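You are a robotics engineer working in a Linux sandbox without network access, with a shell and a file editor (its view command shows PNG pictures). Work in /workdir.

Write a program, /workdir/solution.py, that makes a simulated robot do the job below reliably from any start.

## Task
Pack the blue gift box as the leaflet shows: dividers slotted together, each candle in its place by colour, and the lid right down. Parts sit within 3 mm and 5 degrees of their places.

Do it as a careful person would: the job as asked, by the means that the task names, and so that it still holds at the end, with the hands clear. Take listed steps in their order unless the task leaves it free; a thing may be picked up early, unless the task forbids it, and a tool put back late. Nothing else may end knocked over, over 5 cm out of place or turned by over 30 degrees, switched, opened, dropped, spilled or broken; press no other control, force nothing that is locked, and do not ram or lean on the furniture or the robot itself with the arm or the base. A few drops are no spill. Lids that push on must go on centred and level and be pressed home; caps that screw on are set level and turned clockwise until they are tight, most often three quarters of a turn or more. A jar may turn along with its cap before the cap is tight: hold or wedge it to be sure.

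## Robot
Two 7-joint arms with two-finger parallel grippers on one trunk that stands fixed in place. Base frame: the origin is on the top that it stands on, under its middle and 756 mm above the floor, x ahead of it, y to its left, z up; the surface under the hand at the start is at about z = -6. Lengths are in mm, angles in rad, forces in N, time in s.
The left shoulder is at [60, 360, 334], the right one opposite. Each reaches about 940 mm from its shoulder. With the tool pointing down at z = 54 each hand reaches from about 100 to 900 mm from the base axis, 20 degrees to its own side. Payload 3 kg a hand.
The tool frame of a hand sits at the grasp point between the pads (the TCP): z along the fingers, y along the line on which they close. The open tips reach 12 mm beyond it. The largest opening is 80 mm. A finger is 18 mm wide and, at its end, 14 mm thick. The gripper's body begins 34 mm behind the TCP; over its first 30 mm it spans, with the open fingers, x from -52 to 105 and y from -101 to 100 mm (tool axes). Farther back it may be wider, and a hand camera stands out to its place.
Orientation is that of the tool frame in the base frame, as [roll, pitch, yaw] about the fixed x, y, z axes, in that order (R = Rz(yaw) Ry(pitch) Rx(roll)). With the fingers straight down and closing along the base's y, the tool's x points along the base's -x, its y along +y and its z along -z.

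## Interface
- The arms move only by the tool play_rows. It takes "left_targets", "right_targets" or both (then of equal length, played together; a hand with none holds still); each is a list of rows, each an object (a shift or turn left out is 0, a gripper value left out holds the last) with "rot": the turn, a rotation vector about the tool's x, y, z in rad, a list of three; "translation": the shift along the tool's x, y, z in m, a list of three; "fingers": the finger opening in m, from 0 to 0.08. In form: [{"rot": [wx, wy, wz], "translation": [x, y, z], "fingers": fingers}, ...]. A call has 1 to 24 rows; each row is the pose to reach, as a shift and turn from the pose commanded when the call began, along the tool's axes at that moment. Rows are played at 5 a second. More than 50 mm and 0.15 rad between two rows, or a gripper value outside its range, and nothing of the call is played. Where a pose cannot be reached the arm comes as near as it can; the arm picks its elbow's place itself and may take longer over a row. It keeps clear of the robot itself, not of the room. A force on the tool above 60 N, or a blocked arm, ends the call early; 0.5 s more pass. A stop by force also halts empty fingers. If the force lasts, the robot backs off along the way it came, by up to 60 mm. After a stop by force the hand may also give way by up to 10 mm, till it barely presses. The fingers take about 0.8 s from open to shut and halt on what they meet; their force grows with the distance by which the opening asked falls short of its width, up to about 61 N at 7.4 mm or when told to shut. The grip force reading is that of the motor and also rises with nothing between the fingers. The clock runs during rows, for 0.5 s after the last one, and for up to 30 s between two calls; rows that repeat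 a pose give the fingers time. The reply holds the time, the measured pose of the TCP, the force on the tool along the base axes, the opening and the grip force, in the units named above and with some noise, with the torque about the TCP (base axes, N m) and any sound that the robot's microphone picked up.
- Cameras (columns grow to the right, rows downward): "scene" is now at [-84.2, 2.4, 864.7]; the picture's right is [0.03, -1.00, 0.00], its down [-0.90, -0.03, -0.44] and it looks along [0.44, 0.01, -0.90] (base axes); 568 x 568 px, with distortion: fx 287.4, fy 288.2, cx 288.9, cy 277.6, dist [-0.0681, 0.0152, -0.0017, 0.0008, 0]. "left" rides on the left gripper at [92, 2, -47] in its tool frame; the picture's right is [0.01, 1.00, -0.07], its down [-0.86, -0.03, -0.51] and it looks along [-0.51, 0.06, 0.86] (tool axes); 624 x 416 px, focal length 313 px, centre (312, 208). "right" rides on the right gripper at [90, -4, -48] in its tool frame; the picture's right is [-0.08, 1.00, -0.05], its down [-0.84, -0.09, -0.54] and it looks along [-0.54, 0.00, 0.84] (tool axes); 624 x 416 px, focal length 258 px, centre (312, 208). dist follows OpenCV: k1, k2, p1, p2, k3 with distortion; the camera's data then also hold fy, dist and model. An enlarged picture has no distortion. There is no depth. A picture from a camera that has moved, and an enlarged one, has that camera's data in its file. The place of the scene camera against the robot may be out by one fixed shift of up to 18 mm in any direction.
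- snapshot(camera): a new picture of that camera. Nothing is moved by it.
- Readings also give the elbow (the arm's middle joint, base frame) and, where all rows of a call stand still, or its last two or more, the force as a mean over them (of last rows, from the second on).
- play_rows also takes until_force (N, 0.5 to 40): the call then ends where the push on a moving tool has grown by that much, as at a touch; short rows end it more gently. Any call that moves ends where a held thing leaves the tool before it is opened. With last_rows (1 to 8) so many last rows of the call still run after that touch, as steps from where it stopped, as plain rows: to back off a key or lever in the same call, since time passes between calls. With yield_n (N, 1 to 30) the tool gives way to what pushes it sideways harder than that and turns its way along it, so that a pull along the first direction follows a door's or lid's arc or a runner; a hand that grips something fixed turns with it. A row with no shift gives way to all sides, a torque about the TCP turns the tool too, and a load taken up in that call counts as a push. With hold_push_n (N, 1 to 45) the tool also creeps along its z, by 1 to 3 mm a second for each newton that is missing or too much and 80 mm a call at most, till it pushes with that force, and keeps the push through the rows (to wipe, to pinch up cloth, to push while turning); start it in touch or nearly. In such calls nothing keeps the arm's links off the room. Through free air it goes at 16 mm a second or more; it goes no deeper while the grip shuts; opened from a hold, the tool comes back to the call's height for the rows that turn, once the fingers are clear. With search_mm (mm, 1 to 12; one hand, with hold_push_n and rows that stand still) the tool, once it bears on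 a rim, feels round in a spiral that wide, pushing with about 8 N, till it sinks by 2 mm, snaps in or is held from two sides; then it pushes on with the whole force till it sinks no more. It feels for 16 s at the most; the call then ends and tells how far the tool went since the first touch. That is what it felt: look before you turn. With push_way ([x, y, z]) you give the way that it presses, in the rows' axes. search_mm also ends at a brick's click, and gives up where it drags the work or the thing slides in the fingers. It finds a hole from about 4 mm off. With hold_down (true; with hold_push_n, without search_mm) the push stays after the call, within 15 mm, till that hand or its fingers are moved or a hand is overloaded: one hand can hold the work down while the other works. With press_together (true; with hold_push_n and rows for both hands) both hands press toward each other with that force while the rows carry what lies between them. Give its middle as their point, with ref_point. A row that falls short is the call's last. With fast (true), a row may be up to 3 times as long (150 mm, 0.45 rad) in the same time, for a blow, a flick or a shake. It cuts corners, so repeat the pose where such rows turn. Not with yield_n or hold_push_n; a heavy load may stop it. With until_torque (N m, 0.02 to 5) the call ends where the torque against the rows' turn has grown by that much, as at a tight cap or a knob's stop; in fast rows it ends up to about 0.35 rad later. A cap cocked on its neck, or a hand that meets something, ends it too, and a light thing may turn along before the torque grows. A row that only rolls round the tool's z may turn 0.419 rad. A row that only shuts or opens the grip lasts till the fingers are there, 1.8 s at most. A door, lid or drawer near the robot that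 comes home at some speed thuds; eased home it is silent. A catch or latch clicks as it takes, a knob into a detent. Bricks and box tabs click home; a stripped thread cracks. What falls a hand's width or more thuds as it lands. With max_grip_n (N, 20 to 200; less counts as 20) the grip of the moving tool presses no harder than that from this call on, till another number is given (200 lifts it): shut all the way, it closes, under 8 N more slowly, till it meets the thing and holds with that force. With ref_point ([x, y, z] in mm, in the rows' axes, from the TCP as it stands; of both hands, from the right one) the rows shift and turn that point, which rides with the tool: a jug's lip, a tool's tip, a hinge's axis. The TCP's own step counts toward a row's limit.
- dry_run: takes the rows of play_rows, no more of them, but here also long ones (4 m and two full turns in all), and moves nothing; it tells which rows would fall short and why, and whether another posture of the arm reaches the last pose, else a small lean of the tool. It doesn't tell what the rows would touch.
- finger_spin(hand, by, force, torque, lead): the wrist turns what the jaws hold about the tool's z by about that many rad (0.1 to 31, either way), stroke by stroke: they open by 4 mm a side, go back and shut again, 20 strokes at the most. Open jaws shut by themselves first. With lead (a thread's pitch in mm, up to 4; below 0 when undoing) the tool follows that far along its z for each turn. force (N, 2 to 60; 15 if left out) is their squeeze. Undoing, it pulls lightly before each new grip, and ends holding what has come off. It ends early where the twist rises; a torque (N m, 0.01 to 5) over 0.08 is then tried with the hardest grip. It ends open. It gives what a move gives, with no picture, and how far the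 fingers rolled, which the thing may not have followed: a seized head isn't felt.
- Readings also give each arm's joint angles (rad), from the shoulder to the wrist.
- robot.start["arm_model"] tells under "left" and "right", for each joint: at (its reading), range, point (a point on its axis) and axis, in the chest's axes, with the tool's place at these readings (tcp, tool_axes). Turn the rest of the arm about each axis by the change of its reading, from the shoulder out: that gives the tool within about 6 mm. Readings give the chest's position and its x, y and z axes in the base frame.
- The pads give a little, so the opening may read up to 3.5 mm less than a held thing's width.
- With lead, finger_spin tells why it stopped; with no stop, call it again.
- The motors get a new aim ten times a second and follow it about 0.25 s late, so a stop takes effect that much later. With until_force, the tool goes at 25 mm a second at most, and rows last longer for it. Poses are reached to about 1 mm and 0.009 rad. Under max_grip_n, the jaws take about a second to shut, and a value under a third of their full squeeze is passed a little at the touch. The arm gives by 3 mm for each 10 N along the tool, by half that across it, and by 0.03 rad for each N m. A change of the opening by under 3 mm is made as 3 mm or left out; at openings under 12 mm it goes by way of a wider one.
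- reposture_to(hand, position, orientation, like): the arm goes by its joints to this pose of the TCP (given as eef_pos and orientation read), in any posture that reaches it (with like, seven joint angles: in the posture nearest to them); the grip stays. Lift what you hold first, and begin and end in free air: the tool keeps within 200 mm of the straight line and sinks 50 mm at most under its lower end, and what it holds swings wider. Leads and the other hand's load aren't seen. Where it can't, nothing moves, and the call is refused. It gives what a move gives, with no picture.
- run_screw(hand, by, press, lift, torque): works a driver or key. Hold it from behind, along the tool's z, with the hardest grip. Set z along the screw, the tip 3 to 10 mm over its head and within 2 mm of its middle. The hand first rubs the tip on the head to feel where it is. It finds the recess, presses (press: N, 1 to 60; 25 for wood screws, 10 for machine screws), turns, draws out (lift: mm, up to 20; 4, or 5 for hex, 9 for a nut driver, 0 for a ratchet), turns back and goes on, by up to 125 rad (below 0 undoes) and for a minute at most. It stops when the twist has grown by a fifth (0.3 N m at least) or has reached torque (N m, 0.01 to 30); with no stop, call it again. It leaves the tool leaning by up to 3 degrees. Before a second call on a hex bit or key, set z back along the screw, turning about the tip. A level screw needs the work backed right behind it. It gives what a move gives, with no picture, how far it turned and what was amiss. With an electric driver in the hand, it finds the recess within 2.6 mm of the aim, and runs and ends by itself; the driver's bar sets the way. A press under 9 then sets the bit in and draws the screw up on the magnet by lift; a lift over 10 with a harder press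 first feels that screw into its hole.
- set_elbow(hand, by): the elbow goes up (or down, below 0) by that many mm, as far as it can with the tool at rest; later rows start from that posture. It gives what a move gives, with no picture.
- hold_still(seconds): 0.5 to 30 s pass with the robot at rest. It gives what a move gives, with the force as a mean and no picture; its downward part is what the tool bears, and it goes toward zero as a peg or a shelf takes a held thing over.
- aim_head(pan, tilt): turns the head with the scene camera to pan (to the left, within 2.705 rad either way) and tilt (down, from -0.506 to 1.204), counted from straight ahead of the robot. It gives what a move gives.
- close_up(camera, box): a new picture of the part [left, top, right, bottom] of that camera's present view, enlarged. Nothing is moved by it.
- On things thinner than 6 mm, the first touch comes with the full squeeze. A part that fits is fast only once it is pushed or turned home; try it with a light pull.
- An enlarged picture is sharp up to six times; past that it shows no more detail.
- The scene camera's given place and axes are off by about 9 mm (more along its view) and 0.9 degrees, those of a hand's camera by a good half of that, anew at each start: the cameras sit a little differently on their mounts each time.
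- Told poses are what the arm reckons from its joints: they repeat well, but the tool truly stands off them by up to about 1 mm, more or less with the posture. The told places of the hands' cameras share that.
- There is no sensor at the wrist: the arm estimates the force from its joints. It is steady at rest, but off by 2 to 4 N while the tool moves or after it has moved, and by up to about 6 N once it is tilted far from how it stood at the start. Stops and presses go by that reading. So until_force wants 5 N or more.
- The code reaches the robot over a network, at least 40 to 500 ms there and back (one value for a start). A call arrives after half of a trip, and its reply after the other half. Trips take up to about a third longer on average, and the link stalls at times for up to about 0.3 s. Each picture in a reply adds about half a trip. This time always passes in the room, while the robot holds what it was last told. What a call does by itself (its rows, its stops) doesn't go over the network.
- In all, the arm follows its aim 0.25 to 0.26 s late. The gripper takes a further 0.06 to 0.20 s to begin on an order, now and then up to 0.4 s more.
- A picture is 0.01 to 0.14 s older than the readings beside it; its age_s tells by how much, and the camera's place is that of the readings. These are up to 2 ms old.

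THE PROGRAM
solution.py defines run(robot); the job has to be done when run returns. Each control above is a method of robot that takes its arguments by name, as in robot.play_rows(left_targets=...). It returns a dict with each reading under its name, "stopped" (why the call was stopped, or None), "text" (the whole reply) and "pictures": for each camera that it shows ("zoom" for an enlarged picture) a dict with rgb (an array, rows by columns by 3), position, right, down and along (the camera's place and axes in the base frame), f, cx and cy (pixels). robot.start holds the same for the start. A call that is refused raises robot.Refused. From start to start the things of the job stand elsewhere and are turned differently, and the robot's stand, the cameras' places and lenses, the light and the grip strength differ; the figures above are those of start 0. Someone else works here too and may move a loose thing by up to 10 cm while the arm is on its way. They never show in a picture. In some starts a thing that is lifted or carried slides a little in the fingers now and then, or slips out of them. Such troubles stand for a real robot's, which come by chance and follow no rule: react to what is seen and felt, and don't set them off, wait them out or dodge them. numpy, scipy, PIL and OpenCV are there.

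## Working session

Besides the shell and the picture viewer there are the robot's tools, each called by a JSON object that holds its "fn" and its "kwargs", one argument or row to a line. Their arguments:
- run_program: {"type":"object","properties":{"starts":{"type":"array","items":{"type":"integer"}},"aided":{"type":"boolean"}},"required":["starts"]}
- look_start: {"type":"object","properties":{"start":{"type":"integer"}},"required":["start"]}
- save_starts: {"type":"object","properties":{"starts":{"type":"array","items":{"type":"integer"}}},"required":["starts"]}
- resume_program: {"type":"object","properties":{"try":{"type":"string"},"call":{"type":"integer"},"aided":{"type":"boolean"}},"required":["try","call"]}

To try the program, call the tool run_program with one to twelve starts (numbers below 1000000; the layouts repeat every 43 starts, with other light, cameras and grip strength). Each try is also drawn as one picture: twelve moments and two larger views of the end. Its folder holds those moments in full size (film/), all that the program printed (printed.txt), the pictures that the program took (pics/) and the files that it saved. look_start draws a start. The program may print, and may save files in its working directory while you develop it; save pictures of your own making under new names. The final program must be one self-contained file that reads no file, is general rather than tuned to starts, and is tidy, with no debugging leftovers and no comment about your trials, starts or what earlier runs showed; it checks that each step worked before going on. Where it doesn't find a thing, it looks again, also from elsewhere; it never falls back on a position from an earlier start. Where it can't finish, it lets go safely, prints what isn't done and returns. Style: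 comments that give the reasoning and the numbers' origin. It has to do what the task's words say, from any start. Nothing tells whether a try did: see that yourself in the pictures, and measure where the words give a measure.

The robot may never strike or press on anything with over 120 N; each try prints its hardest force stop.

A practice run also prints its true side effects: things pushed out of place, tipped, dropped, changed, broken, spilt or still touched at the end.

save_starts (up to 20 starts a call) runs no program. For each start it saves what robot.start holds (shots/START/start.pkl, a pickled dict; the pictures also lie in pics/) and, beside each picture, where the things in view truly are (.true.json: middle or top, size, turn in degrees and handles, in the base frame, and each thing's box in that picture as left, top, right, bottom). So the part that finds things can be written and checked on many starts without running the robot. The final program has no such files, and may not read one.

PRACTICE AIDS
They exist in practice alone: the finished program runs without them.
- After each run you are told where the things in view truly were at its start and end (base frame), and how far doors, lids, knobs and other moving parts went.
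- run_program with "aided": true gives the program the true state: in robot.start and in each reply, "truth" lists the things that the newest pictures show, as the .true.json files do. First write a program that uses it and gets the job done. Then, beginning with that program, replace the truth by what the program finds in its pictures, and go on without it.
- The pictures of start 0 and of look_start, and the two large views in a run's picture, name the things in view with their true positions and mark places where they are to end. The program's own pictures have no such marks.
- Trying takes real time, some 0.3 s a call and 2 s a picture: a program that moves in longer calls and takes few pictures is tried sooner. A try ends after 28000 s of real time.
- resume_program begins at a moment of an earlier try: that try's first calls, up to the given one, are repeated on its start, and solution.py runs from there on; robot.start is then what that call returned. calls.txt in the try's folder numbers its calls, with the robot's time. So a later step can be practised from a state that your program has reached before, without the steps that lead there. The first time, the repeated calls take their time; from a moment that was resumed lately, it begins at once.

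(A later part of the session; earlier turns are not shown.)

```bash
cd /workdir && cat dev/p3_sight.py dev/p4_parts.py
```

```text
# ------------------------------------------------------------------- sight
# Pictures are used as logarithms of their colours: a step across an edge is then the same
# under any exposure and colour cast. A tone says which way that step must go, seen from the
# edge's inner side.

LIGHT = np.array([1, 1, 1]) / 3
BLUE = np.array([-0.5, -0.5, 1])
PURPLE = np.array([0.5, -1, 0.5])
RED = np.array([1.0, -1, 0])
YELLOW = -BLUE
ANY = np.zeros(3)
FAINTEST = 0.045  # the weakest step that counts as an edge: about three times the grain

# The materials' RED and BLUE tones, and how far light and shade may shift each of the two.
COLOURS = {"purple": (0.24, 0.22, 0.15, 0.18), "yellow": (0.16, -0.95, 0.18, 0.38),
           "cream": (0.05, -0.17, 0.13, 0.24), "blue": (-0.11, 0.26, 0.15, 0.17),
           "brown": (0.26, -0.50, 0.17, 0.32), "white": (0.02, 0.0, 0.13, 0.2)}


def likeness(log, colour):
    red, blue, red_range, blue_range = COLOURS[colour]
    return 1 / (1 + (((log @ RED - red) / red_range) ** 2 + ((log @ BLUE - blue) / blue_range) ** 2) ** 2)


def strength(rise, tone):
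    """The size of a step in colour, counted the tone's way; with no tone, any way."""
    return np.where(tone.any(-1), (rise * tone).sum(-1),
                    0.7 * np.hypot(rise @ LIGHT, 1.5 * np.hypot(rise @ BLUE, rise @ RED)))


def cuts(solids, points, ways, begin=0.0):
    """Whether the lines from points along ways pass through a solid (pared by 0.15 mm, so that
    a thing does not hide its own edges)."""
    hit = np.zeros(len(points), bool)
    for planes in solids:
        height, rate = points @ planes[:, :3].T + planes[:, 3] + 0.15, ways @ planes[:, :3].T + 1e-12
        at = -height / rate
        hit |= np.where(rate < 0, at, begin).max(1, initial=begin) < np.where(rate > 0, at, 1).min(1, initial=1)
    return hit


def screened(balls, points, eye):
    """Whether spheres stand between points and an eye."""
    ways, to_ball = eye - points, balls[:, :3] - points[:, None]
    along = np.clip((to_ball * ways[:, None]).sum(-1) / (ways ** 2).sum(-1)[:, None], 0, 1)
    return (np.linalg.norm(to_ball - along[..., None] * ways[:, None], axis=-1) < balls[:, 3] + 1).any(1)


def sample(image, pixels):
    return cv2.remap(image, np.clip(pixels, -1e4, 1e4).astype(np.float32), None, cv2.INTER_LINEAR,
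                     borderMode=cv2.BORDER_REPLICATE)


class View:
    """A picture without distortion, its camera's pose, and the robot's spheres at that time."""

    def __init__(self, picture, correction, robot_spheres):
        self.told = told_pose(picture)
        self.frame = self.told @ correction
        gaps = np.linalg.norm(robot_spheres[:, :3] - self.eye, axis=1) - robot_spheres[:, 3]
        self.robot_spheres = robot_spheres[gaps > 10]  # all but the camera's own housing
        self.f, self.centre = picture["f"], np.array([picture["cx"], picture["cy"]]) - 0.5
        self.size = np.array(np.shape(picture["rgb"])[1::-1])
        # The offset keeps the grain of dark places from passing for edges.
        self.log = np.log(cv2.GaussianBlur(np.asarray(picture["rgb"], np.float32), (0, 0), 0.7) + 25)

    @property
    def eye(self):
        return self.frame[:3, 3]

    def project(self, points):
        local = carry(inv(self.frame), points)
        return self.centre + self.f * local[..., :2] / np.maximum(local[..., 2:], 1)

    def grain(self, point):
        """The mm that a pixel spans at a point."""
        return np.linalg.norm(point - self.eye) / self.f

    def holds(self, pixels):
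        return ((pixels > 3) & (pixels < self.size - 4)).all(-1)

    def shows(self, points, solids=()):
        return (self.holds(self.project(points)) & ~screened(self.robot_spheres, points, self.eye)
                & ~cuts(solids, points, self.eye - points))

    def colours(self, points):
        pixels = self.project(points)
        return sample(self.log, pixels.reshape(len(pixels), -1, 2)).reshape(np.shape(points))


def edge(a, b, inward, tone, outline=False, spacing=3.0):
    """Points on a straight edge, as rows: place, way along, way to the inner side, tone, and
    whether it counts only where it is the thing's outline."""
    a, b = np.array(a, float), np.array(b, float)
    count = max(1, int(np.linalg.norm(b - a) / spacing))
    places = a + np.outer((np.arange(count) + 0.5) / count, b - a)
    return np.c_[places, np.tile(np.r_[unit(b - a), unit(inward), tone, outline], (count, 1))]


def mirrored(*edges):
    """Edges of one quarter, mirrored into all four."""
    rows = np.vstack(edges)
    return np.vstack([rows * np.r_[[x, y, 1] * 3, [1] * 4] for x in (1, -1) for y in (1, -1)])


def loop(x, y, z, inward, upward, tone, outline=False, spacing=3.0):
    """A level rectangle of edges with the half sides x and y."""
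    return mirrored(edge([0, y, z], [x, y, z], [0, -inward, upward], tone, outline, spacing),
                    edge([x, 0, z], [x, y, z], [-inward, 0, upward], tone, outline, spacing))


def carry_edges(frame, rows):
    return np.c_[carry(frame, rows[:, :3]), rows[:, 3:6] @ frame[:3, :3].T, rows[:, 6:9] @ frame[:3, :3].T, rows[:, 9:]]


def facing_edges(thing, eye):
    """A thing's edges that it doesn't hide itself: their places in its own frame, and their rows
    in the base frame, with the inner side taken square to the line of sight."""
    local = thing.shape.edges(carry(np.linalg.inv(thing.scaled), eye))
    rows, own = carry_edges(thing.scaled, local), thing.solids
    points, ways = rows[:, :3], eye - rows[:, :3]
    across = np.cross(rows[:, 3:6], unit(ways))
    keep = ~cuts(own, points, ways) & (np.linalg.norm(across, axis=1) > 0.2)
    rows[:, 6:9] = unit(across) * np.where((across * rows[:, 6:9]).sum(1, keepdims=True) < 0, -1, 1)
    keep &= ~((rows[:, 12] > 0) & cuts(own, points - 0.6 * rows[:, 6:9], ways, begin=-1.0))
    return local[keep, :3], rows[keep]


def trace(view, thing, hiders, reach):
    """Seeks a thing's visible edges within `reach` mm of where its pose puts them. Returns
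    the edge points (thing's frame), the pixels found, their normals, and which were found."""
    local, rows = facing_edges(thing, view.eye)
    keep = view.shows(rows[:, :3], hiders)
    if keep.sum() < 3:
        return np.zeros((0, 3)), np.zeros((0, 2)), np.zeros((0, 2)), np.zeros(0, bool)
    points, along, across, tone = np.split(rows[keep, :12], 4, axis=1)
    pixels = view.project(points)
    tangent = unit(view.project(points + along) - pixels)
    normal = tangent[:, ::-1] * [1, -1]
    per_mm = ((view.project(points + across) - pixels) * normal).sum(1, keepdims=True)
    normal, per_mm = normal * np.sign(per_mm), abs(per_mm)
    ticks = np.arange(-20, 21)
    stride = np.maximum(0.6, reach * per_mm / 16)
    line = pixels[:, None] + (stride * ticks)[..., None] * normal[:, None]
    profile = np.mean([sample(view.log, line + (k * per_mm * tangent)[:, None])
                       for k in (-1, -0.5, 0, 0.5, 1)], axis=0)
    step = strength(4 * ndimage.gaussian_filter1d(profile, 1.0, axis=1, order=1), tone[:, None])
    off = abs(stride * ticks / per_mm) / reach
    peak = (step >= np.roll(step, 1, 1)) & (step > np.roll(step, -1, 1)) & (off <= 1) & (step > FAINTEST)
    # Of several steps the nearer one wins, unless it is much the weaker.
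    best = np.where(peak, np.sqrt(np.clip(step, 0, 0.4)) * (1 - 0.6 * off), -1).argmax(1).clip(1, 39)
    # A logarithm draws an edge toward its dark side, so its middle is taken on the plain values.
    plain = np.maximum(step, 0) * np.exp(profile @ LIGHT)
    weight = (plain * np.exp(-0.5 * ((ticks - ticks[best, None]) / 2.0) ** 2)) ** 2 + 1e-12
    found = (weight @ ticks / weight.sum(1))[:, None] * stride
    return local[keep], pixels + found * normal, normal / per_mm, peak.any(1)


def misses(view, thing, traced):
    """How far each edge point lies from the edge that was found for it, in mm."""
    points, pixels, normals, _ = traced
    return ((view.project(carry(thing.scaled, points)) - pixels) * normals).sum(1)


def support(views, thing, hiders=()):
    """The share of a thing's visible edge points that have an edge under them; nought where
    its colour is wrong, and None where less than a third of it is in sight."""
    hits, shades, seen = [], [], 0
    for view in views:
        near = max(0.7, 1.2 * view.grain(thing.middle))
        traced = trace(view, thing, hiders, 2 * near)
        if not len(traced[0]):
            continue
        normal = 1.3 * unit(traced[2])
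        ways = np.stack([normal, normal[:, ::-1] * [1, -1]])
        across, along = strength(sample(view.log, traced[1] + ways) - sample(view.log, traced[1] - ways), ANY)
        runs_right = along < 0.4 * across + FAINTEST / 5
        hits += list(traced[3] & runs_right & (abs(misses(view, thing, traced)) < near))
        seen += len(traced[0]) / len(facing_edges(thing, view.eye)[0])
        for colour, spots in thing.shape.patches.items():
            spots = carry(thing.scaled, spots)
            shades += list(likeness(view.colours(spots), colour)[view.shows(spots, hiders)])
    if seen < 1 / 3:
        return None
    return 0.0 if shades and np.mean(shades) < 0.3 else float(np.mean(hits))


def solve(pairs, traces, setter, spread, x, reach):
    """One robust least-squares step from x toward laying things' edges on the traced ones."""
    def errors(values):
        setter(values)
        return np.concatenate([misses(*pair, traced)[traced[3]] for pair, traced in zip(pairs, traces)])

    miss, move = errors(x), np.zeros(len(x))
    slopes = np.array([errors(x + 1e-3 * nudge) - miss for nudge in np.diag(spread)]).T / 1e-3
    for tolerance in reach * np.geomspace(0.6, 0.15, 6):
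        # Neighbouring points err alike, so each counts as a tenth of a measurement.
        weight = 0.1 / tolerance ** 2 / (1 + ((miss + slopes @ move) / tolerance) ** 2) ** 1.5
        move = -np.linalg.solve((slopes.T * weight) @ slopes + np.eye(len(x)), (slopes.T * weight) @ miss + x / spread)
    setter(x + move * spread)
    return x + move * spread


def adjust(pairs, setter, spread, reach, hiders=lambda thing: (), x=None):
    """Fits things to views. `setter(x)` moves things or cameras by the numbers x, which are
    expected within `spread` of zero. Edges are sought within `reach` mm, then ever nearer."""
    x = np.zeros(len(spread)) if x is None else x
    finest = max(1.0, 2 * min(view.grain(thing.middle) for view, thing in pairs))
    reach = max(reach, finest)
    for reach in np.geomspace(reach, finest, 2 + int(2.5 * np.log(reach / finest))):
        setter(x)
        traces = [trace(view, thing, hiders(thing), reach) for view, thing in pairs]
        x = solve(pairs, traces, setter, np.array(spread, float), x, reach)
    return x


def fit(views, thing, hiders, reach, lean=1e-4):
    """Fits one thing, which may lean by about `lean` rad, and returns its support."""
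    begin, middle = thing.frame, thing.middle

    def setter(x):
        thing.frame = about(middle, twist(x)) @ begin

    adjust([(view, thing) for view in views], setter, [2 * reach, 2 * reach, 12, lean, lean, 0.3], reach, lambda _: hiders)
    return support(views, thing, hiders)


class Chart:
    """A view redrawn from above, at any level. A thing's level edges look the same there
    wherever it stands, so one stencil can be slid over the whole zone (lowest and highest x, y)."""

    def __init__(self, view, zone, cell, border):
        self.view, self.cell, self.pad = view, cell, int(border / cell) + 2
        axes = [np.arange(low - self.pad * cell, high + self.pad * cell, cell) for low, high in np.transpose(zone)]
        self.grid = np.stack(np.meshgrid(*axes, 0, indexing="ij"), -1)[:, :, 0]
        self.middle = self.grid.mean((0, 1))
        self.soft = cv2.GaussianBlur(view.log, (0, 0), 0.4 * cell / view.grain(self.middle))
        self.level, self.edge_map, self.colour_map = map(functools.cache, (self.level, self.edge_map, self.colour_map))

    def level(self, z):
        pixels = self.view.project(self.grid + Z * z)
        image = sample(self.soft, pixels)
        slopes = [cv2.Sobel(image, -1, *order) / 4 for order in ((0, 1), (1, 0))]
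        return image, slopes, self.view.holds(pixels)

    def edge_map(self, z, tone, sector):
        _, (dx, dy), inside = self.level(z)
        c, s = float(np.cos(sector * np.pi / 8)), float(np.sin(sector * np.pi / 8))
        tones = np.float32([tone] if any(tone) else [0.7 * LIGHT, BLUE, RED])
        across, along = (cv2.transform(rise, tones) for rise in (c * dx + s * dy, c * dy - s * dx))
        if not any(tone):
            across, along = (np.sqrt(np.einsum("ijk,ijk->ij", rise, rise)) for rise in (across, along))
        return cv2.dilate(np.clip((across - 1.5 * abs(along)) / 0.1, 0, 1) * inside, np.ones((2, 2)))

    def colour_map(self, z, colour):
        image, _, inside = self.level(z)
        return np.float32(likeness(image, colour) * inside)

    def window(self, image, offset):
        i, j = self.pad + np.round(offset[:2] / self.cell).astype(int)
        return image[i:len(image) + i - 2 * self.pad, j:image.shape[1] + j - 2 * self.pad]

    def guesses(self, shape, rest, span):
        """(score, pose) of the places where a shape that rests so may be, at any of `span` rad."""
        best = yaws = 0
        for yaw in np.arange(0, span + 1e-3, min(0.27, 2 * self.cell / shape.radius)):
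            thing = Thing(shape, flat(*self.middle, yaw) @ rest)
            rows = facing_edges(thing, self.view.eye)[1]
            # Edges at the foot of a small thing show or hide with its place in the zone.
            rows = rows[(abs(rows[:, 5]) < 0.3) & ((rows[:, 2] > thing.middle[2] - 12) | (shape is LEAFLET))]
            edges = []
            for row in rows[::1 + len(rows) // 60]:
                normal = np.cross(Z, row[3:6]) * np.sign(np.cross(Z, row[3:6]) @ row[6:9])
                sector = round(np.arctan2(normal[1], normal[0]) * 8 / np.pi) % (16 if row[9:12].any() else 8)
                edges.append(self.window(self.edge_map(5 * round(row[2] / 5), tuple(row[9:12]), sector), row[:3] - self.middle))
            shades = [self.window(self.colour_map(10 * round(spot[2] / 10), colour), spot - self.middle)
                      for colour, spots in shape.patches.items() for spot in carry(thing.scaled, spots)] or [1]
            score = sum(edges) / len(edges) * np.sqrt(sum(shades) / len(shades))
            best, yaws = np.maximum(best, score), np.where(score > best, yaw, yaws)
        smooth = cv2.GaussianBlur(best, (0, 0), 0.6)
        tops = np.argwhere((smooth == cv2.dilate(smooth, np.ones((9, 9)))) & (best > 0.2))
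        places = self.window(self.grid, np.zeros(2))
        return [(best[i, j], flat(*places[i, j], yaws[i, j]) @ rest) for i, j in tops]


# ------------------------------------------------------------------- parts
# The sizes are those of a set whose box is 148.5 mm long, measured from pictures. A set may be
# some percent larger or smaller; its scale is measured on the box. Each part's frame has its
# origin under its middle, x along its length and z up.

BOARD = 10.8                           # thickness of the two boards on the bench
FLOOR, LEDGE, RIM = 2.3, 20.8, 34.1    # heights in the box; the lid comes down on the ledge
PITCH = 46.8                           # from one cell of the box to the next
CARD = 30.9                            # height of a divider, which is 2 mm thick
WAX_RADIUS, WAX = 19.5, 48.3           # a candle's radius and its height without the wick
LID_TOP = 43.4


class Shape:
    """What a kind of part looks like. `rests` lists (pose, span): how it may lie on the bench,
    and through what angle it has to be turned to meet all cases."""

    def __init__(self, name, count, solids, bounds, edges, patches, rests):
        self.name, self.count, self.solids, self.patches, self.rests = name, count, solids, patches, rests
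        self.rows = np.vstack(edges)
        self.low, self.high = np.array(bounds, float)
        self.hull = block(*bounds)
        self.corners = np.array(list(itertools.product(*zip(*bounds))), float)
        self.radius = np.linalg.norm(self.high - self.low) / 2

    def edges(self, eye):
        return self.rows


class Thing:
    """A shape at a pose. `trust` is the support that it had when last seen, nought if it is lost.
    A thing in the rack, in the box or in a hand has that as its `holder`."""
    set_scale = 1.0

    def __init__(self, shape, frame=np.eye(4)):
        self.shape, self.frame = shape, frame
        self.trust, self.holder, self.tries = 0.0, None, 0

    @property
    def scale(self):
        return 1.0 if self.shape is LEAFLET else self.set_scale

    @property
    def scaled(self):
        return self.frame * ([self.scale] * 3 + [1])

    @property
    def middle(self):
        return self.corners.mean(0)

    @property
    def corners(self):
        return carry(self.scaled, self.shape.corners)

    @property
    def solids(self):
        return moved(self.frame, [planes * [1, 1, 1, self.scale] for planes in self.shape.solids])

    @property
    def spheres(self):
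        """Spheres over it, in its own frame."""
        low, high = self.shape.low * self.scale, self.shape.high * self.scale
        radius = max(8, min(high - low) / 2)
        rows = [np.linspace(min(a + radius, (a + b) / 2), max(b - radius, (a + b) / 2), int(np.ceil((b - a) / radius / 1.5)))
                for a, b in zip(low, high)]
        return spheres(*rows, radius * 1.15)

    @property
    def upright(self):
        return self.frame[2, 2] > 0.8

    @property
    def hull(self):
        return self.shape.hull * [1, 1, 1, self.scale] @ inv(self.frame)


def make_box():
    """A blue tray with a cream liner that stands out of it as a lip, bevelled at its top."""
    x, y, lip_x, lip_y, bevel, top_x, top_y, in_x, in_y = 74.25, 50.87, 71.4, 48.05, 32.3, 71.0, 47.6, 69.1, 45.7
    walls = [block([in_x, -y, 0], [x, y, LEDGE]), block([in_x, -top_y, 0], [top_x + 0.1, top_y, RIM]),
             block([-x, in_y, 0], [x, y, LEDGE]), block([-top_x, in_y, 0], [top_x, top_y + 0.1, RIM]),
             block([64.5, -4.5, 0], [in_x, 4.5, RIM])]  # the pair of ribs that guides the long divider
    return Shape("box", 1, [block([-x, -y, 0], [x, y, FLOOR])] + walls + moved(turn(Z * np.pi), walls),
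                 ([-x, -y, 0], [x, y, RIM]),
                 [loop(x, y, 0, 1, 1, BLUE, True), loop(x, y, LEDGE, 1, -1, BLUE, True),
                  mirrored(edge([x, y, 0], [x, y, LEDGE], [-1, -1, 0], BLUE, True)),
                  loop(lip_x, lip_y, LEDGE, 1, 1, LIGHT), loop(lip_x, lip_y, bevel, 1, 1, LIGHT),
                  loop(top_x, top_y, RIM, 1, 0, LIGHT), loop(in_x, in_y, RIM, -1, 0, LIGHT),
                  loop(in_x, in_y, FLOOR, 1, 0, LIGHT)],
                 {}, [(np.eye(4), np.pi)])


def make_lid():
    """Blue, with a crossed yellow ribbon 16 mm wide and a bow along its length."""
    x, y, top, ribbon = 74.25, 50.8, LID_TOP, 8
    return Shape("lid", 1, [block([-x, -y, 0], [x, y, top]), block([-44, -9, top], [44, 9, top + 20])],
                 ([-x, -y, 0], [x, y, top]),
                 [loop(x, y, 0, 1, 1, BLUE, True), loop(x, y, top, 1, -1, BLUE, True),
                  mirrored(edge([x, y, 0], [x, y, top], [-1, -1, 0], BLUE, True),
                           edge([46, ribbon, top], [x, ribbon, top], -Y, YELLOW),
                           edge([ribbon, 11, top], [ribbon, y, top], -X, YELLOW),
                           edge([x, ribbon, 0], [x, ribbon, top], -Y, YELLOW),
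                           edge([ribbon, y, 0], [ribbon, y, top], -X, YELLOW))],
                 {"blue": list(itertools.product([-45, 45], [-32, 32], [top]))}, [(shift(0, 0, BOARD), np.pi)])


def make_divider(name, count, half, slot):
    """A card with cut corners. The long one has two slots from above, `slot` mm from its middle;
    the short one has one from below. Each slot goes half way."""
    brown = YELLOW / 2 + RED / 2
    low, high = (CARD / 2, CARD - 3) if slot else (3, CARD / 2)
    stretches = {CARD: [(0, slot - 4), (slot + 4, half - 3)] if slot else [(0, half - 3)],
                 0: [(0 if slot else 4, half - 3)]}
    edges = [edge([half, 1, 3], [half, 1, CARD - 3], [-1, -1, 0], brown, True, 2)]
    edges += [edge([a, 1, z], [b, 1, z], [0, -1, -1 if z else 1], brown, True)
              for z, spans in stretches.items() for a, b in spans]
    edges += [edge([slot + side * 1.3, 1, low], [slot + side * 1.3, 1, high], [side, -1, 0], brown, True)
              for side in ((-1, 1) if slot else (1,))]
    return Shape(name, count, [block([-half, -1, 0], [half, 1, CARD])], ([-half, -1, 0], [half, 1, CARD]),
                 [mirrored(*edges)], {"brown": list(itertools.product([-35, -12, 12, 35], [0], [20]))},
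                 [(shift(0, CARD / 2, BOARD / 2) @ turn(X * np.pi / 2), np.pi)])


def make_rack():
    """The block in whose three grooves the dividers stand, on the near half of a dark board."""
    bounds = [-82, -58, 0], [82, 58, 11.3]
    return Shape("rack", 1, [block(*bounds), block([-128, -177, -BOARD], [128, 100, 0])], bounds,
                 [loop(82, 58, 11.3, 1, 0, LIGHT + RED)],
                 {"brown": list(itertools.product([-65, 65], [-45, -20, 20], [11.3]))}, [(shift(0, 0, BOARD), np.pi)])


def make_board():
    """The pale wooden board that the lid lies on. Its sides may each be a tenth longer or shorter."""
    return Shape("board", 1, [], ([-136, -133, 0], [136, 133, BOARD]), [loop(136, 133, BOARD, 1, 0, RED / 2, spacing=8)],
                 {}, [(turn(Z * -0.5), 1.0)])


class Candle(Shape):
    def __init__(self, colour, tone):
        self.tone = tone
        angles = np.arange(36) * np.pi / 18
        out = np.c_[np.cos(angles), np.sin(angles), 0 * angles]
        rings = [np.c_[out * WAX_RADIUS + Z * z, np.cross(Z, out), -out, np.zeros((36, 4))] for z in (0.8, WAX)]
        lying = shift(-WAX / 2, 0, WAX_RADIUS + BOARD / 3) @ turn(Y * np.pi / 2)
        super().__init__(f"{colour} candle", 2, [drum(WAX_RADIUS - 0.35, 0.8, WAX), drum(1, WAX, WAX + 6)],
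                         ([-WAX_RADIUS, -WAX_RADIUS, 0], [WAX_RADIUS, WAX_RADIUS, WAX]), rings,
                         {colour: [(0, y, z) for y in (-7, 7) for z in (10, 27, 44)]},
                         [(shift(0, 0, BOARD / 2), 0), (lying, np.pi)])
        self.hull = drum(WAX_RADIUS, 0, WAX)

    def edges(self, eye):
        """Its two rims, and the two lines along which the eye's sight grazes its side."""
        bearing, half = np.arctan2(eye[1], eye[0]), np.arccos(WAX_RADIUS / max(np.hypot(*eye[:2]), WAX_RADIUS))
        sides = [WAX_RADIUS * np.array([np.cos(a), np.sin(a), 0]) for a in (bearing - half, bearing + half)]
        rings = self.rows.copy()
        side_shows = ((eye - rings[:, :3]) * rings[:, 6:9]).sum(1) < 0
        end_shows = (eye[2] - rings[:, 2]) * (rings[:, 2] - WAX / 2) > 0
        rings[side_shows != end_shows, 9:12] = self.tone
        rings[:, 8] = np.sign(WAX / 2 - rings[:, 2])
        return np.vstack([rings] + [edge(side + 2 * Z, side + (WAX - 2) * Z, -side, self.tone) for side in sides])


# The leaflet is an A3 sheet on an easel. SHEET takes its own frame (x to the right from its
# middle, y up from its lower edge) into that of the easel, whose base is 193 mm deep.
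SHEET = shift(0, -100, 11) @ turn(X * np.radians(58.7))


def make_leaflet():
    easel = np.r_[block([-210, -100, 0], [210, 96, 264]), moved(SHEET, [np.array([[0, 0, 1, 0]])])[0]]
    shape = Shape("leaflet", 1, [easel], ([-210, -100, 0], [210, 96, 266]),
                  [carry_edges(SHEET @ shift(0, 148.5, 0), loop(210, 148.5, 0, 1, 0, LIGHT, spacing=10)),
                   carry_edges(SHEET @ shift(124, 63, 0), loop(68, 46.5, 0, 1, 0, -LIGHT, spacing=10))],
                  {"blue": carry(SHEET, [[85, 40, 0], [160, 40, 0], [85, 92, 0], [160, 92, 0], [-70, 55, 0], [-10, 42, 0]]),
                   "white": carry(SHEET, [[100, 282, 0], [180, 282, 0], [-165, 232, 0]])},
                  [(turn(Z * (-np.pi / 2 - 0.8)), 1.6)])  # it faces the robot
    shape.hull = easel
    return shape


BOX, LID, RACK, LID_BOARD, LEAFLET = make_box(), make_lid(), make_rack(), make_board(), make_leaflet()
LONG, SHORT = make_divider("long divider", 1, 68.35, PITCH / 2), make_divider("short divider", 2, 45.0, 0)
CANDLES = {"purple": Candle("purple", PURPLE), "yellow": Candle("yellow", YELLOW), "cream": Candle("cream", ANY)}
GROOVES = [(LONG, 43.3), (SHORT, 0.0), (SHORT, -43.3)]  # where they stand across the rack, 2.6 mm over its foot
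```

```bash
cd /workdir && cat dev/p5_bench.py
```

```text
# --------------------------------------------------------------- the bench
# Limits on a thing's support. A thing that is there has 0.7 to 1; chance edges give up to 0.55.
SURE, LIKELY, GONE = 0.75, 0.58, 0.4
CLEARING = 60  # room for a lying candle and the open fingers beside it


def lens_matrix(picture):
    return np.array([[picture["f"], 0, picture["cx"]], [0, picture.get("fy", picture["f"]), picture["cy"]], [0, 0, 1]])


def distortion(picture):
    return np.array(picture.get("dist", np.zeros(5)), float)


def around(point, half):
    return np.array([point[:2] - half, point[:2] + half])


def margin(points, by):
    return (np.asarray(points, float)[:, None] + by * np.r_[np.eye(3), -np.eye(3)]).reshape(-1, 3)


def overlap(one, other):
    """Whether two things would fill the same room: a point well inside one lies in the other."""
    return any(clearance((a.corners + a.middle) / 2, 0, [b.hull]) < 0 for a, b in ((one, other), (other, one)))


def bare(colours):
    """Where a plan view has the bench's own hue, in light or shade."""
    return (np.hypot(colours @ RED, colours @ BLUE) < 0.06) & (abs(colours @ LIGHT) < 0.6)


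def wick_strength(view, candle, hiders):
    """How plainly a thin line stands out of a candle's top; None where that is out of sight."""
    wick = carry(candle.scaled, np.outer(WAX + np.arange(2.5, 6.6), Z))
    if not view.shows(wick, [candle.hull, *hiders]).all():
        return None
    across = unit(np.cross(candle.frame[:3, 2], view.eye - wick[0]))
    profile = view.colours(wick[:, None] + np.outer(np.linspace(-4, 4, 33), across)).mean(0)
    left, middle, right = profile[:-14], profile[7:-7], profile[14:]
    return (np.minimum(strength(middle - left, ANY), strength(middle - right, ANY)) - strength(left - right, ANY) / 2).max()


class Bench:
    """What is known of the bench and the things on it, and the looking that keeps it true."""

    def __init__(self, rig):
        self.rig = rig
        self.height = -6.0  # as the robot's description has it, until the box's foot is measured
        self.corrections = {camera: np.eye(4) for camera in rig.lenses}
        self.things = [Thing(shape) for shape in (BOX, RACK, LID, LEAFLET, LONG, SHORT, *CANDLES.values())
                       for _ in range(shape.count)]
        self.box, self.rack, self.lid, self.leaflet = self.things[:4]
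        self.rack_filled = False
        self.cloth, self.board = [], []
        self.clearings = []  # places that were seen to have only bare bench within CLEARING mm
        self.mistakes = []   # things that a closer look didn't bear out
        first = rig.lenses["scene"]
        straight = cv2.undistort(np.asarray(first["rgb"]), lens_matrix(first), distortion(first), None,
                                 lens_matrix(dict(first, fy=first["f"])))
        self.first_view = self.view("scene", dict(first, rgb=straight))
        self.find_outline()

    def view(self, camera, picture):
        arms = self.rig.arms.values()
        return View(picture, self.corrections[camera], np.vstack([POLE[:3], *(np.r_[arm.body(), arm.column] for arm in arms)]))

    def look(self, camera, points=None):
        """A new picture, enlarged as far as the points and the lens (six times) allow."""
        lens = self.rig.lenses[camera]
        size = np.array(np.shape(lens["rgb"])[1::-1], float)
        low, high = 0 * size, size
        if points is not None:
            arm = self.rig.arms.get(camera)
            frame = arm.tool @ arm.mount if arm else told_pose(lens) @ self.corrections[camera]
            local = np.maximum(carry(inv(frame), points), [-np.inf, -np.inf, 1])
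            pixels = cv2.projectPoints(local, np.zeros(3), np.zeros(3), lens_matrix(lens), distortion(lens))[0][:, 0]
            low, high = np.clip(pixels.min(0), 0, size), np.clip(pixels.max(0), 0, size)
        half = size / 2 * max(*(high - low) / size, 1 / 6)
        middle = np.clip((low + high) / 2, half, size - half)
        reply = self.rig.call("close_up", camera=camera, box=np.r_[middle - half, middle + half].tolist())
        return self.view(camera, reply["pictures"]["zoom"])

    def plan_view(self, view):
        """A scene picture from above: places, and colours against the bench's own, which is
        taken between the arms' feet, where little stands."""
        grid = np.stack(np.meshgrid(np.arange(-100, 1000, 4), np.arange(-900, 900, 4), self.height, indexing="ij"), -1)[:, :, 0]
        colours = cv2.GaussianBlur(view.colours(grid), (0, 0), 1)
        return grid, colours - np.median(colours[(abs(grid[..., :2] - [150, 0]) < [70, 200]).all(-1)], axis=0)

    def find_outline(self):
        """Fences the arms in over the bench: a wall stands at its far edge and furniture close
        beside it. Behind the robot the elbows have room."""
        grid, colours = self.plan_view(self.first_view)
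        pieces = ndimage.label(ndimage.binary_opening(bare(colours), iterations=3))[0]
        ahead = pieces[(abs(grid[..., :2] - [300, 0]) < [300, 480]).all(-1)]
        middle, sides, degrees = cv2.minAreaRect(np.float32(grid[np.isin(pieces, ahead[ahead > 0])][:, :2]))
        self.outline = cv2.boxPoints((middle, sides, degrees))
        frame = flat(*middle, 0, np.radians((degrees + 45) % 90 - 45))
        depth, width = carry(inv(frame), np.c_[self.outline, np.zeros(4)]).max(0)[:2]
        self.fence = moved(frame, np.array([[[-1, 0, 0, depth - 20]], [[0, -1, 0, width + 15]], [[0, 1, 0, width + 15]]]))
        self.fence.append(np.array([[1.0, 0, 0, 280]]))

    def find_cloth(self):
        """The yellowest patch over 70 mm wide is the heap of cloth, unless it is the wood round
        the rack or the lid. It is kept clear of as a mound 150 mm high."""
        grid, colours = self.plan_view(self.first_view)
        warm = ndimage.binary_closing(colours @ YELLOW > 0.3, iterations=2) & (grid[..., 0] > 100)
        pieces, count = ndimage.label(ndimage.binary_opening(warm, cv2.getStructuringElement(cv2.MORPH_ELLIPSE, (17, 17))))
        self.cloth = []
        if not count:
            return
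        places = grid[pieces == 1 + np.argmax(ndimage.mean(colours @ (YELLOW - RED / 2), pieces, range(1, count + 1)))]
        if all(np.linalg.norm(places.mean(0) - thing.middle) > 200 for thing in (self.rack, self.lid) if thing.trust):
            mound = drum(0, self.height, self.height + 150)
            mound[:16, 2] = 0.4
            mound[:16, 3] = -(places @ mound[:16, :3].T).max(0) - 20
            self.cloth = [mound / np.linalg.norm(mound[:, :3], axis=1, keepdims=True)]

    def find_board(self):
        """Finds the outline of the board under the lid, starting from the middle of the wood round it."""
        view = self.look("scene", margin([self.lid.middle], 260))
        grid, colours = self.plan_view(view)
        wood = np.float32(colours @ RED > 0.2) * (np.linalg.norm(grid - self.lid.middle, axis=-1) < 260)
        share = cv2.blur(wood, (68, 68))
        middle, best = grid[share > 0.95 * share.max()].mean(0), LIKELY
        for yaw in (-0.2, 0, 0.2):
            board = Thing(LID_BOARD, flat(*middle))

            def setter(x):
                board.frame = flat(*middle) @ flat(x[0], x[1], 0, yaw + x[2]) @ np.diag([1 + x[3], 1 + x[4], 1, 1])

            adjust([(view, board)], setter, [40, 40, 0.2, 0.1, 0.1], 35, lambda _: self.hiders())
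            trust = support([view], board, self.hiders()) or 0
            if trust > best:
                best, self.board = trust, [block([-139, -136, 0], [139, 136, BOARD + 1]) @ np.linalg.inv(board.frame)]

    def find_clearings(self):
        """The roomiest places of bare bench, where a part can be put down for a new grip."""
        zone = np.array([[60, -480], [560, 480]])
        view = self.look("scene", list(itertools.product(*zone.T, [self.height])))
        grid, colours = self.plan_view(view)
        free = ndimage.binary_closing(bare(colours)) & ((grid[..., :2] > zone[0]) & (grid[..., :2] < zone[1])).all(-1)
        free &= clearance(grid[:, :, None] + 8 * Z, 0, self.solids()[1:]) > 0
        room, self.clearings = 4 * ndimage.distance_transform_edt(free), []
        while room.max() > CLEARING and len(self.clearings) < 3:
            self.clearings.append(grid[np.unravel_index(room.argmax(), room.shape)])
            room[np.linalg.norm(grid - self.clearings[-1], axis=-1) < 2 * CLEARING] = 0

    def known(self, *but):
        return [thing for thing in self.things if thing.trust and thing not in but]

    def hiders(self, *but):
        return [solid for thing in self.known(*but) for solid in thing.solids]

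    def solids(self, *but):
        """What the arms keep clear of. Until the boards are found, they may be anywhere."""
        standing = [thing for thing in self.known(*but) if not isinstance(thing.holder, Arm)]
        ground = self.height + (1 if self.board and self.rack.trust else BOARD)
        out = [np.array([[0, 0, 1, -ground]]), *self.board, *self.fence, *self.cloth]
        if not self.leaflet.trust:
            out.append(block([420, -1e3, -50], [1e3, 1e3, LEAFLET.high[2]]))
        return out + [solid for thing in standing for solid in thing.solids]

    def move(self, thing, frame):
        """Notes a thing's new pose; what it holds has gone along."""
        for held in self.things:
            if held.holder is thing:
                held.frame = frame @ inv(thing.frame) @ held.frame
        thing.frame = frame

    def lose(self, thing):
        self.mistakes.append(Thing(thing.shape, thing.frame))
        thing.trust = 0.0

    def refit(self, views, thing, reach, lean=1e-4):
        """Measures a thing near where it was, and returns whether it is still there."""
        trial = Thing(thing.shape, thing.frame)
        trust = fit(views, trial, self.hiders(thing), reach, lean) or 0
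        if trust >= LIKELY:
            self.move(thing, trial.frame)
            thing.trust = max(thing.trust, trust)
        return trust >= LIKELY

    def check(self, view):
        """Counts the loose things as lost that a view shows to be gone."""
        for thing in self.known(self.leaflet):
            if thing.holder is None and view.grain(thing.middle) < 2:
                hiders = self.hiders(thing)
                trust = support([view], thing, hiders)
                if trust is not None and trust < GONE and (fit([view], Thing(thing.shape, thing.frame), hiders, 8) or 0) < GONE:
                    thing.trust = 0.0

    def candidates(self, chart, shape):
        """The likeliest guesses for a shape, each fitted, with its support as its trust."""
        settled = [thing for thing in self.known() if thing.trust >= SURE and getattr(thing.holder, "shape", None) is not shape]
        hiders = [solid for thing in settled for solid in thing.solids]
        found = []
        for rest, span in shape.rests:
            guesses = sorted(chart.guesses(shape, shift(0, 0, self.height) @ rest, span), key=lambda guess: -guess[0])
            things = (Thing(shape, frame) for _, frame in guesses)
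            things = (thing for thing in things if chart.view.shows(thing.middle[None], hiders)[0]
                      and cv2.pointPolygonTest(self.outline, thing.middle[:2], False) > 0
                      and not any(overlap(thing, other) for other in settled))
            for thing in itertools.islice(things, 2 + shape.count):
                contents = []
                if shape in (BOX, RACK):
                    # They look the same both ways round, and keep the nearer way with what they hold.
                    old = self.box if shape is BOX else self.rack
                    thing.frame = thing.frame @ turn(Z * np.pi * (old.frame[:3, 0] @ thing.frame[:3, 0] < 0))
                    contents = moved(thing.frame @ inv(old.frame), [held.hull for held in self.things if held.holder is old])
                thing.trust = fit([chart.view], thing, hiders + contents, 3.2 * chart.cell, 0.03 if shape is LEAFLET else 1e-4) or 0
                doubted = any(wrong.shape is shape and overlap(wrong, thing) for wrong in self.mistakes)
                found += [thing] if thing.trust >= (SURE if doubted else LIKELY) else []
        return found

    def seek(self, view, zone, shapes):
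        """Looks in a zone for those things of the shapes that are lost or doubtful."""
        def open_things(shape):
            return [thing for thing in self.things if thing.shape is shape and thing.holder is None and thing.trust < SURE]

        shapes = [shape for shape in shapes if open_things(shape)]
        if not shapes:
            return
        radius = max(shape.radius for shape in shapes)
        chart = Chart(view, zone, max(2.5, radius / 42), 1.1 * radius)
        found = [thing for shape in shapes for thing in self.candidates(chart, shape)]
        for new in sorted(found, key=lambda thing: -thing.trust):
            own = open_things(new.shape)
            rivals = [thing for thing in self.known() if thing.holder not in own and overlap(thing, new)]
            old = min(own, key=lambda thing: (thing not in rivals, thing.trust), default=None)
            if old and all(thing.trust < new.trust and thing.holder is None for thing in (old, *rivals)):
                for thing in rivals:
                    thing.trust = 0.0
                self.move(old, new.frame)
                old.trust = new.trust

    def review(self, view, zone):
        self.check(view)
        self.seek(view, zone, [BOX, LID, RACK])
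        self.seek(view, zone, [*CANDLES.values()] + [LONG, SHORT] * self.rack_filled)

    def half(self, side):
        """The zone of the bench ahead of the robot and to one side."""
        low, high = self.outline.min(0), self.outline.max(0)
        return np.array([[70, -90 if side > 0 else low[1]], [high[0] - 60, high[1] if side > 0 else 90]])

    def survey(self, side):
        (x0, y0), (x1, y1) = zone = self.half(side)
        self.review(self.look("scene", list(itertools.product([x0, x1], [y0, y1], [self.height]))), zone)

    def fill_rack(self):
        """Enters the dividers as standing in the rack's grooves."""
        if self.rack.frame[0, 1] > 0:
            self.rack.frame = self.rack.frame @ turn(Z * np.pi)
        dividers = [thing for thing in self.things if thing.shape in (LONG, SHORT)]
        for thing, (_, y) in zip(dividers, GROOVES):
            thing.frame = self.rack.frame @ shift(0, y * thing.scale, 2.6 * thing.scale)
            thing.holder, thing.trust = self.rack, SURE
        self.rack_filled = True

    def find_wick(self, view, candle):
        """Turns a lying candle's frame so that its top is the end with the wick. Returns whether
        the view tells: a wick has a strength of 0.1 or more, a plain end hardly any."""
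        other_way = Thing(candle.shape, candle.frame @ shift(0, 0, WAX * candle.scale) @ turn(X * np.pi))
        top, foot = (wick_strength(view, way, self.hiders(candle)) for way in (candle, other_way))
        print("wick", top, foot)
        top, foot = (FAINTEST if end is None else end for end in (top, foot))
        if foot > top:
            candle.frame = other_way.frame
        return abs(top - foot) > FAINTEST / 2

    def read_leaflet(self, camera):
        """The candles' colours in the leaflet's step 4: back row, then front row, each from the
        left. None unless each is plain to see and each colour comes twice."""
        wax = np.array([[132, 216], [156, 211], [179, 205], [123, 200], [146, 195], [169, 190]])  # mm on the sheet
        spots = wax[:, None] + list(itertools.product(range(-6, 7, 2), range(-3, 4, 2)))
        spots = carry(SHEET, np.pad(spots, ((0, 0), (0, 0), (0, 1))))
        view = self.look(camera, margin(self.leaflet.corners, 20))
        sheet = Thing(LEAFLET, self.leaflet.frame)
        if (fit([view], sheet, self.hiders(self.leaflet), 20, 0.03) or 0) < LIKELY:
            return None
        spots = carry(sheet.frame, spots)
        if not view.shows(spots[:, 0]).all():
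            return None
        colours = np.median(view.colours(spots), axis=1)
        likes = np.array([likeness(colours, colour) for colour in CANDLES])
        order = [list(CANDLES)[i] for i in likes.argmax(0)]
        return order if likes.max(0).min() > 0.15 and sorted(order) == sorted([*CANDLES] * 2) else None

    def calibrate(self, sightings):
        """Finds how the cameras truly sit, the set's scale and the bench's height from views of
        the box. `sightings` holds (camera, view, the box as fitted in that view alone)."""
        cameras = list(dict.fromkeys(camera for camera, _, _ in sightings))
        begin, box, before = sightings[0][2].frame, Thing(BOX), dict(self.corrections)
        begin, scale = flat(*begin[:3, 3], yaw_of(begin)), Thing.set_scale
        pairs = [(view, box) for _, view, _ in sightings]
        traces = [trace(view, seen, [], 2) for _, view, seen in sightings]
        corrections = {}

        def setter(x):
            box.frame, Thing.set_scale = begin @ flat(*x[:4]), scale + x[4]
            corrections.update({camera: before[camera] @ twist(six) for camera, six in zip(cameras, x[5:].reshape(-1, 6))})
            for camera, view, _ in sightings:
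                view.frame = view.told @ corrections[camera]

        # The cameras' spreads are those of the robot's description.
        spread = np.r_[20, 20, 20, 0.05, 0.03,
                       np.ravel([[14] * 3 + [0.016] * 3 if camera == "scene" else [5] * 3 + [0.009] * 3 for camera in cameras])]
        x = np.zeros(len(spread))
        for reach in (30, 10, 4, 2):
            x = solve(pairs, traces, setter, spread, x, reach)
        adjust(pairs, setter, spread, 2, lambda _: self.hiders(self.box), x)
        if min(support([view], box, self.hiders(self.box)) or 0 for view, _ in pairs) < GONE:
            Thing.set_scale = scale
            raise Trouble("the views of the box don't agree")
        self.corrections.update(corrections)
        for arm in self.rig.arms.values():
            arm.mount = arm.mount @ inv(before[arm.name]) @ self.corrections[arm.name]
        self.box.frame, self.height = box.frame, box.frame[2, 3]
        self.first_view.frame = self.first_view.told @ self.corrections["scene"]
        self.find_outline()
```

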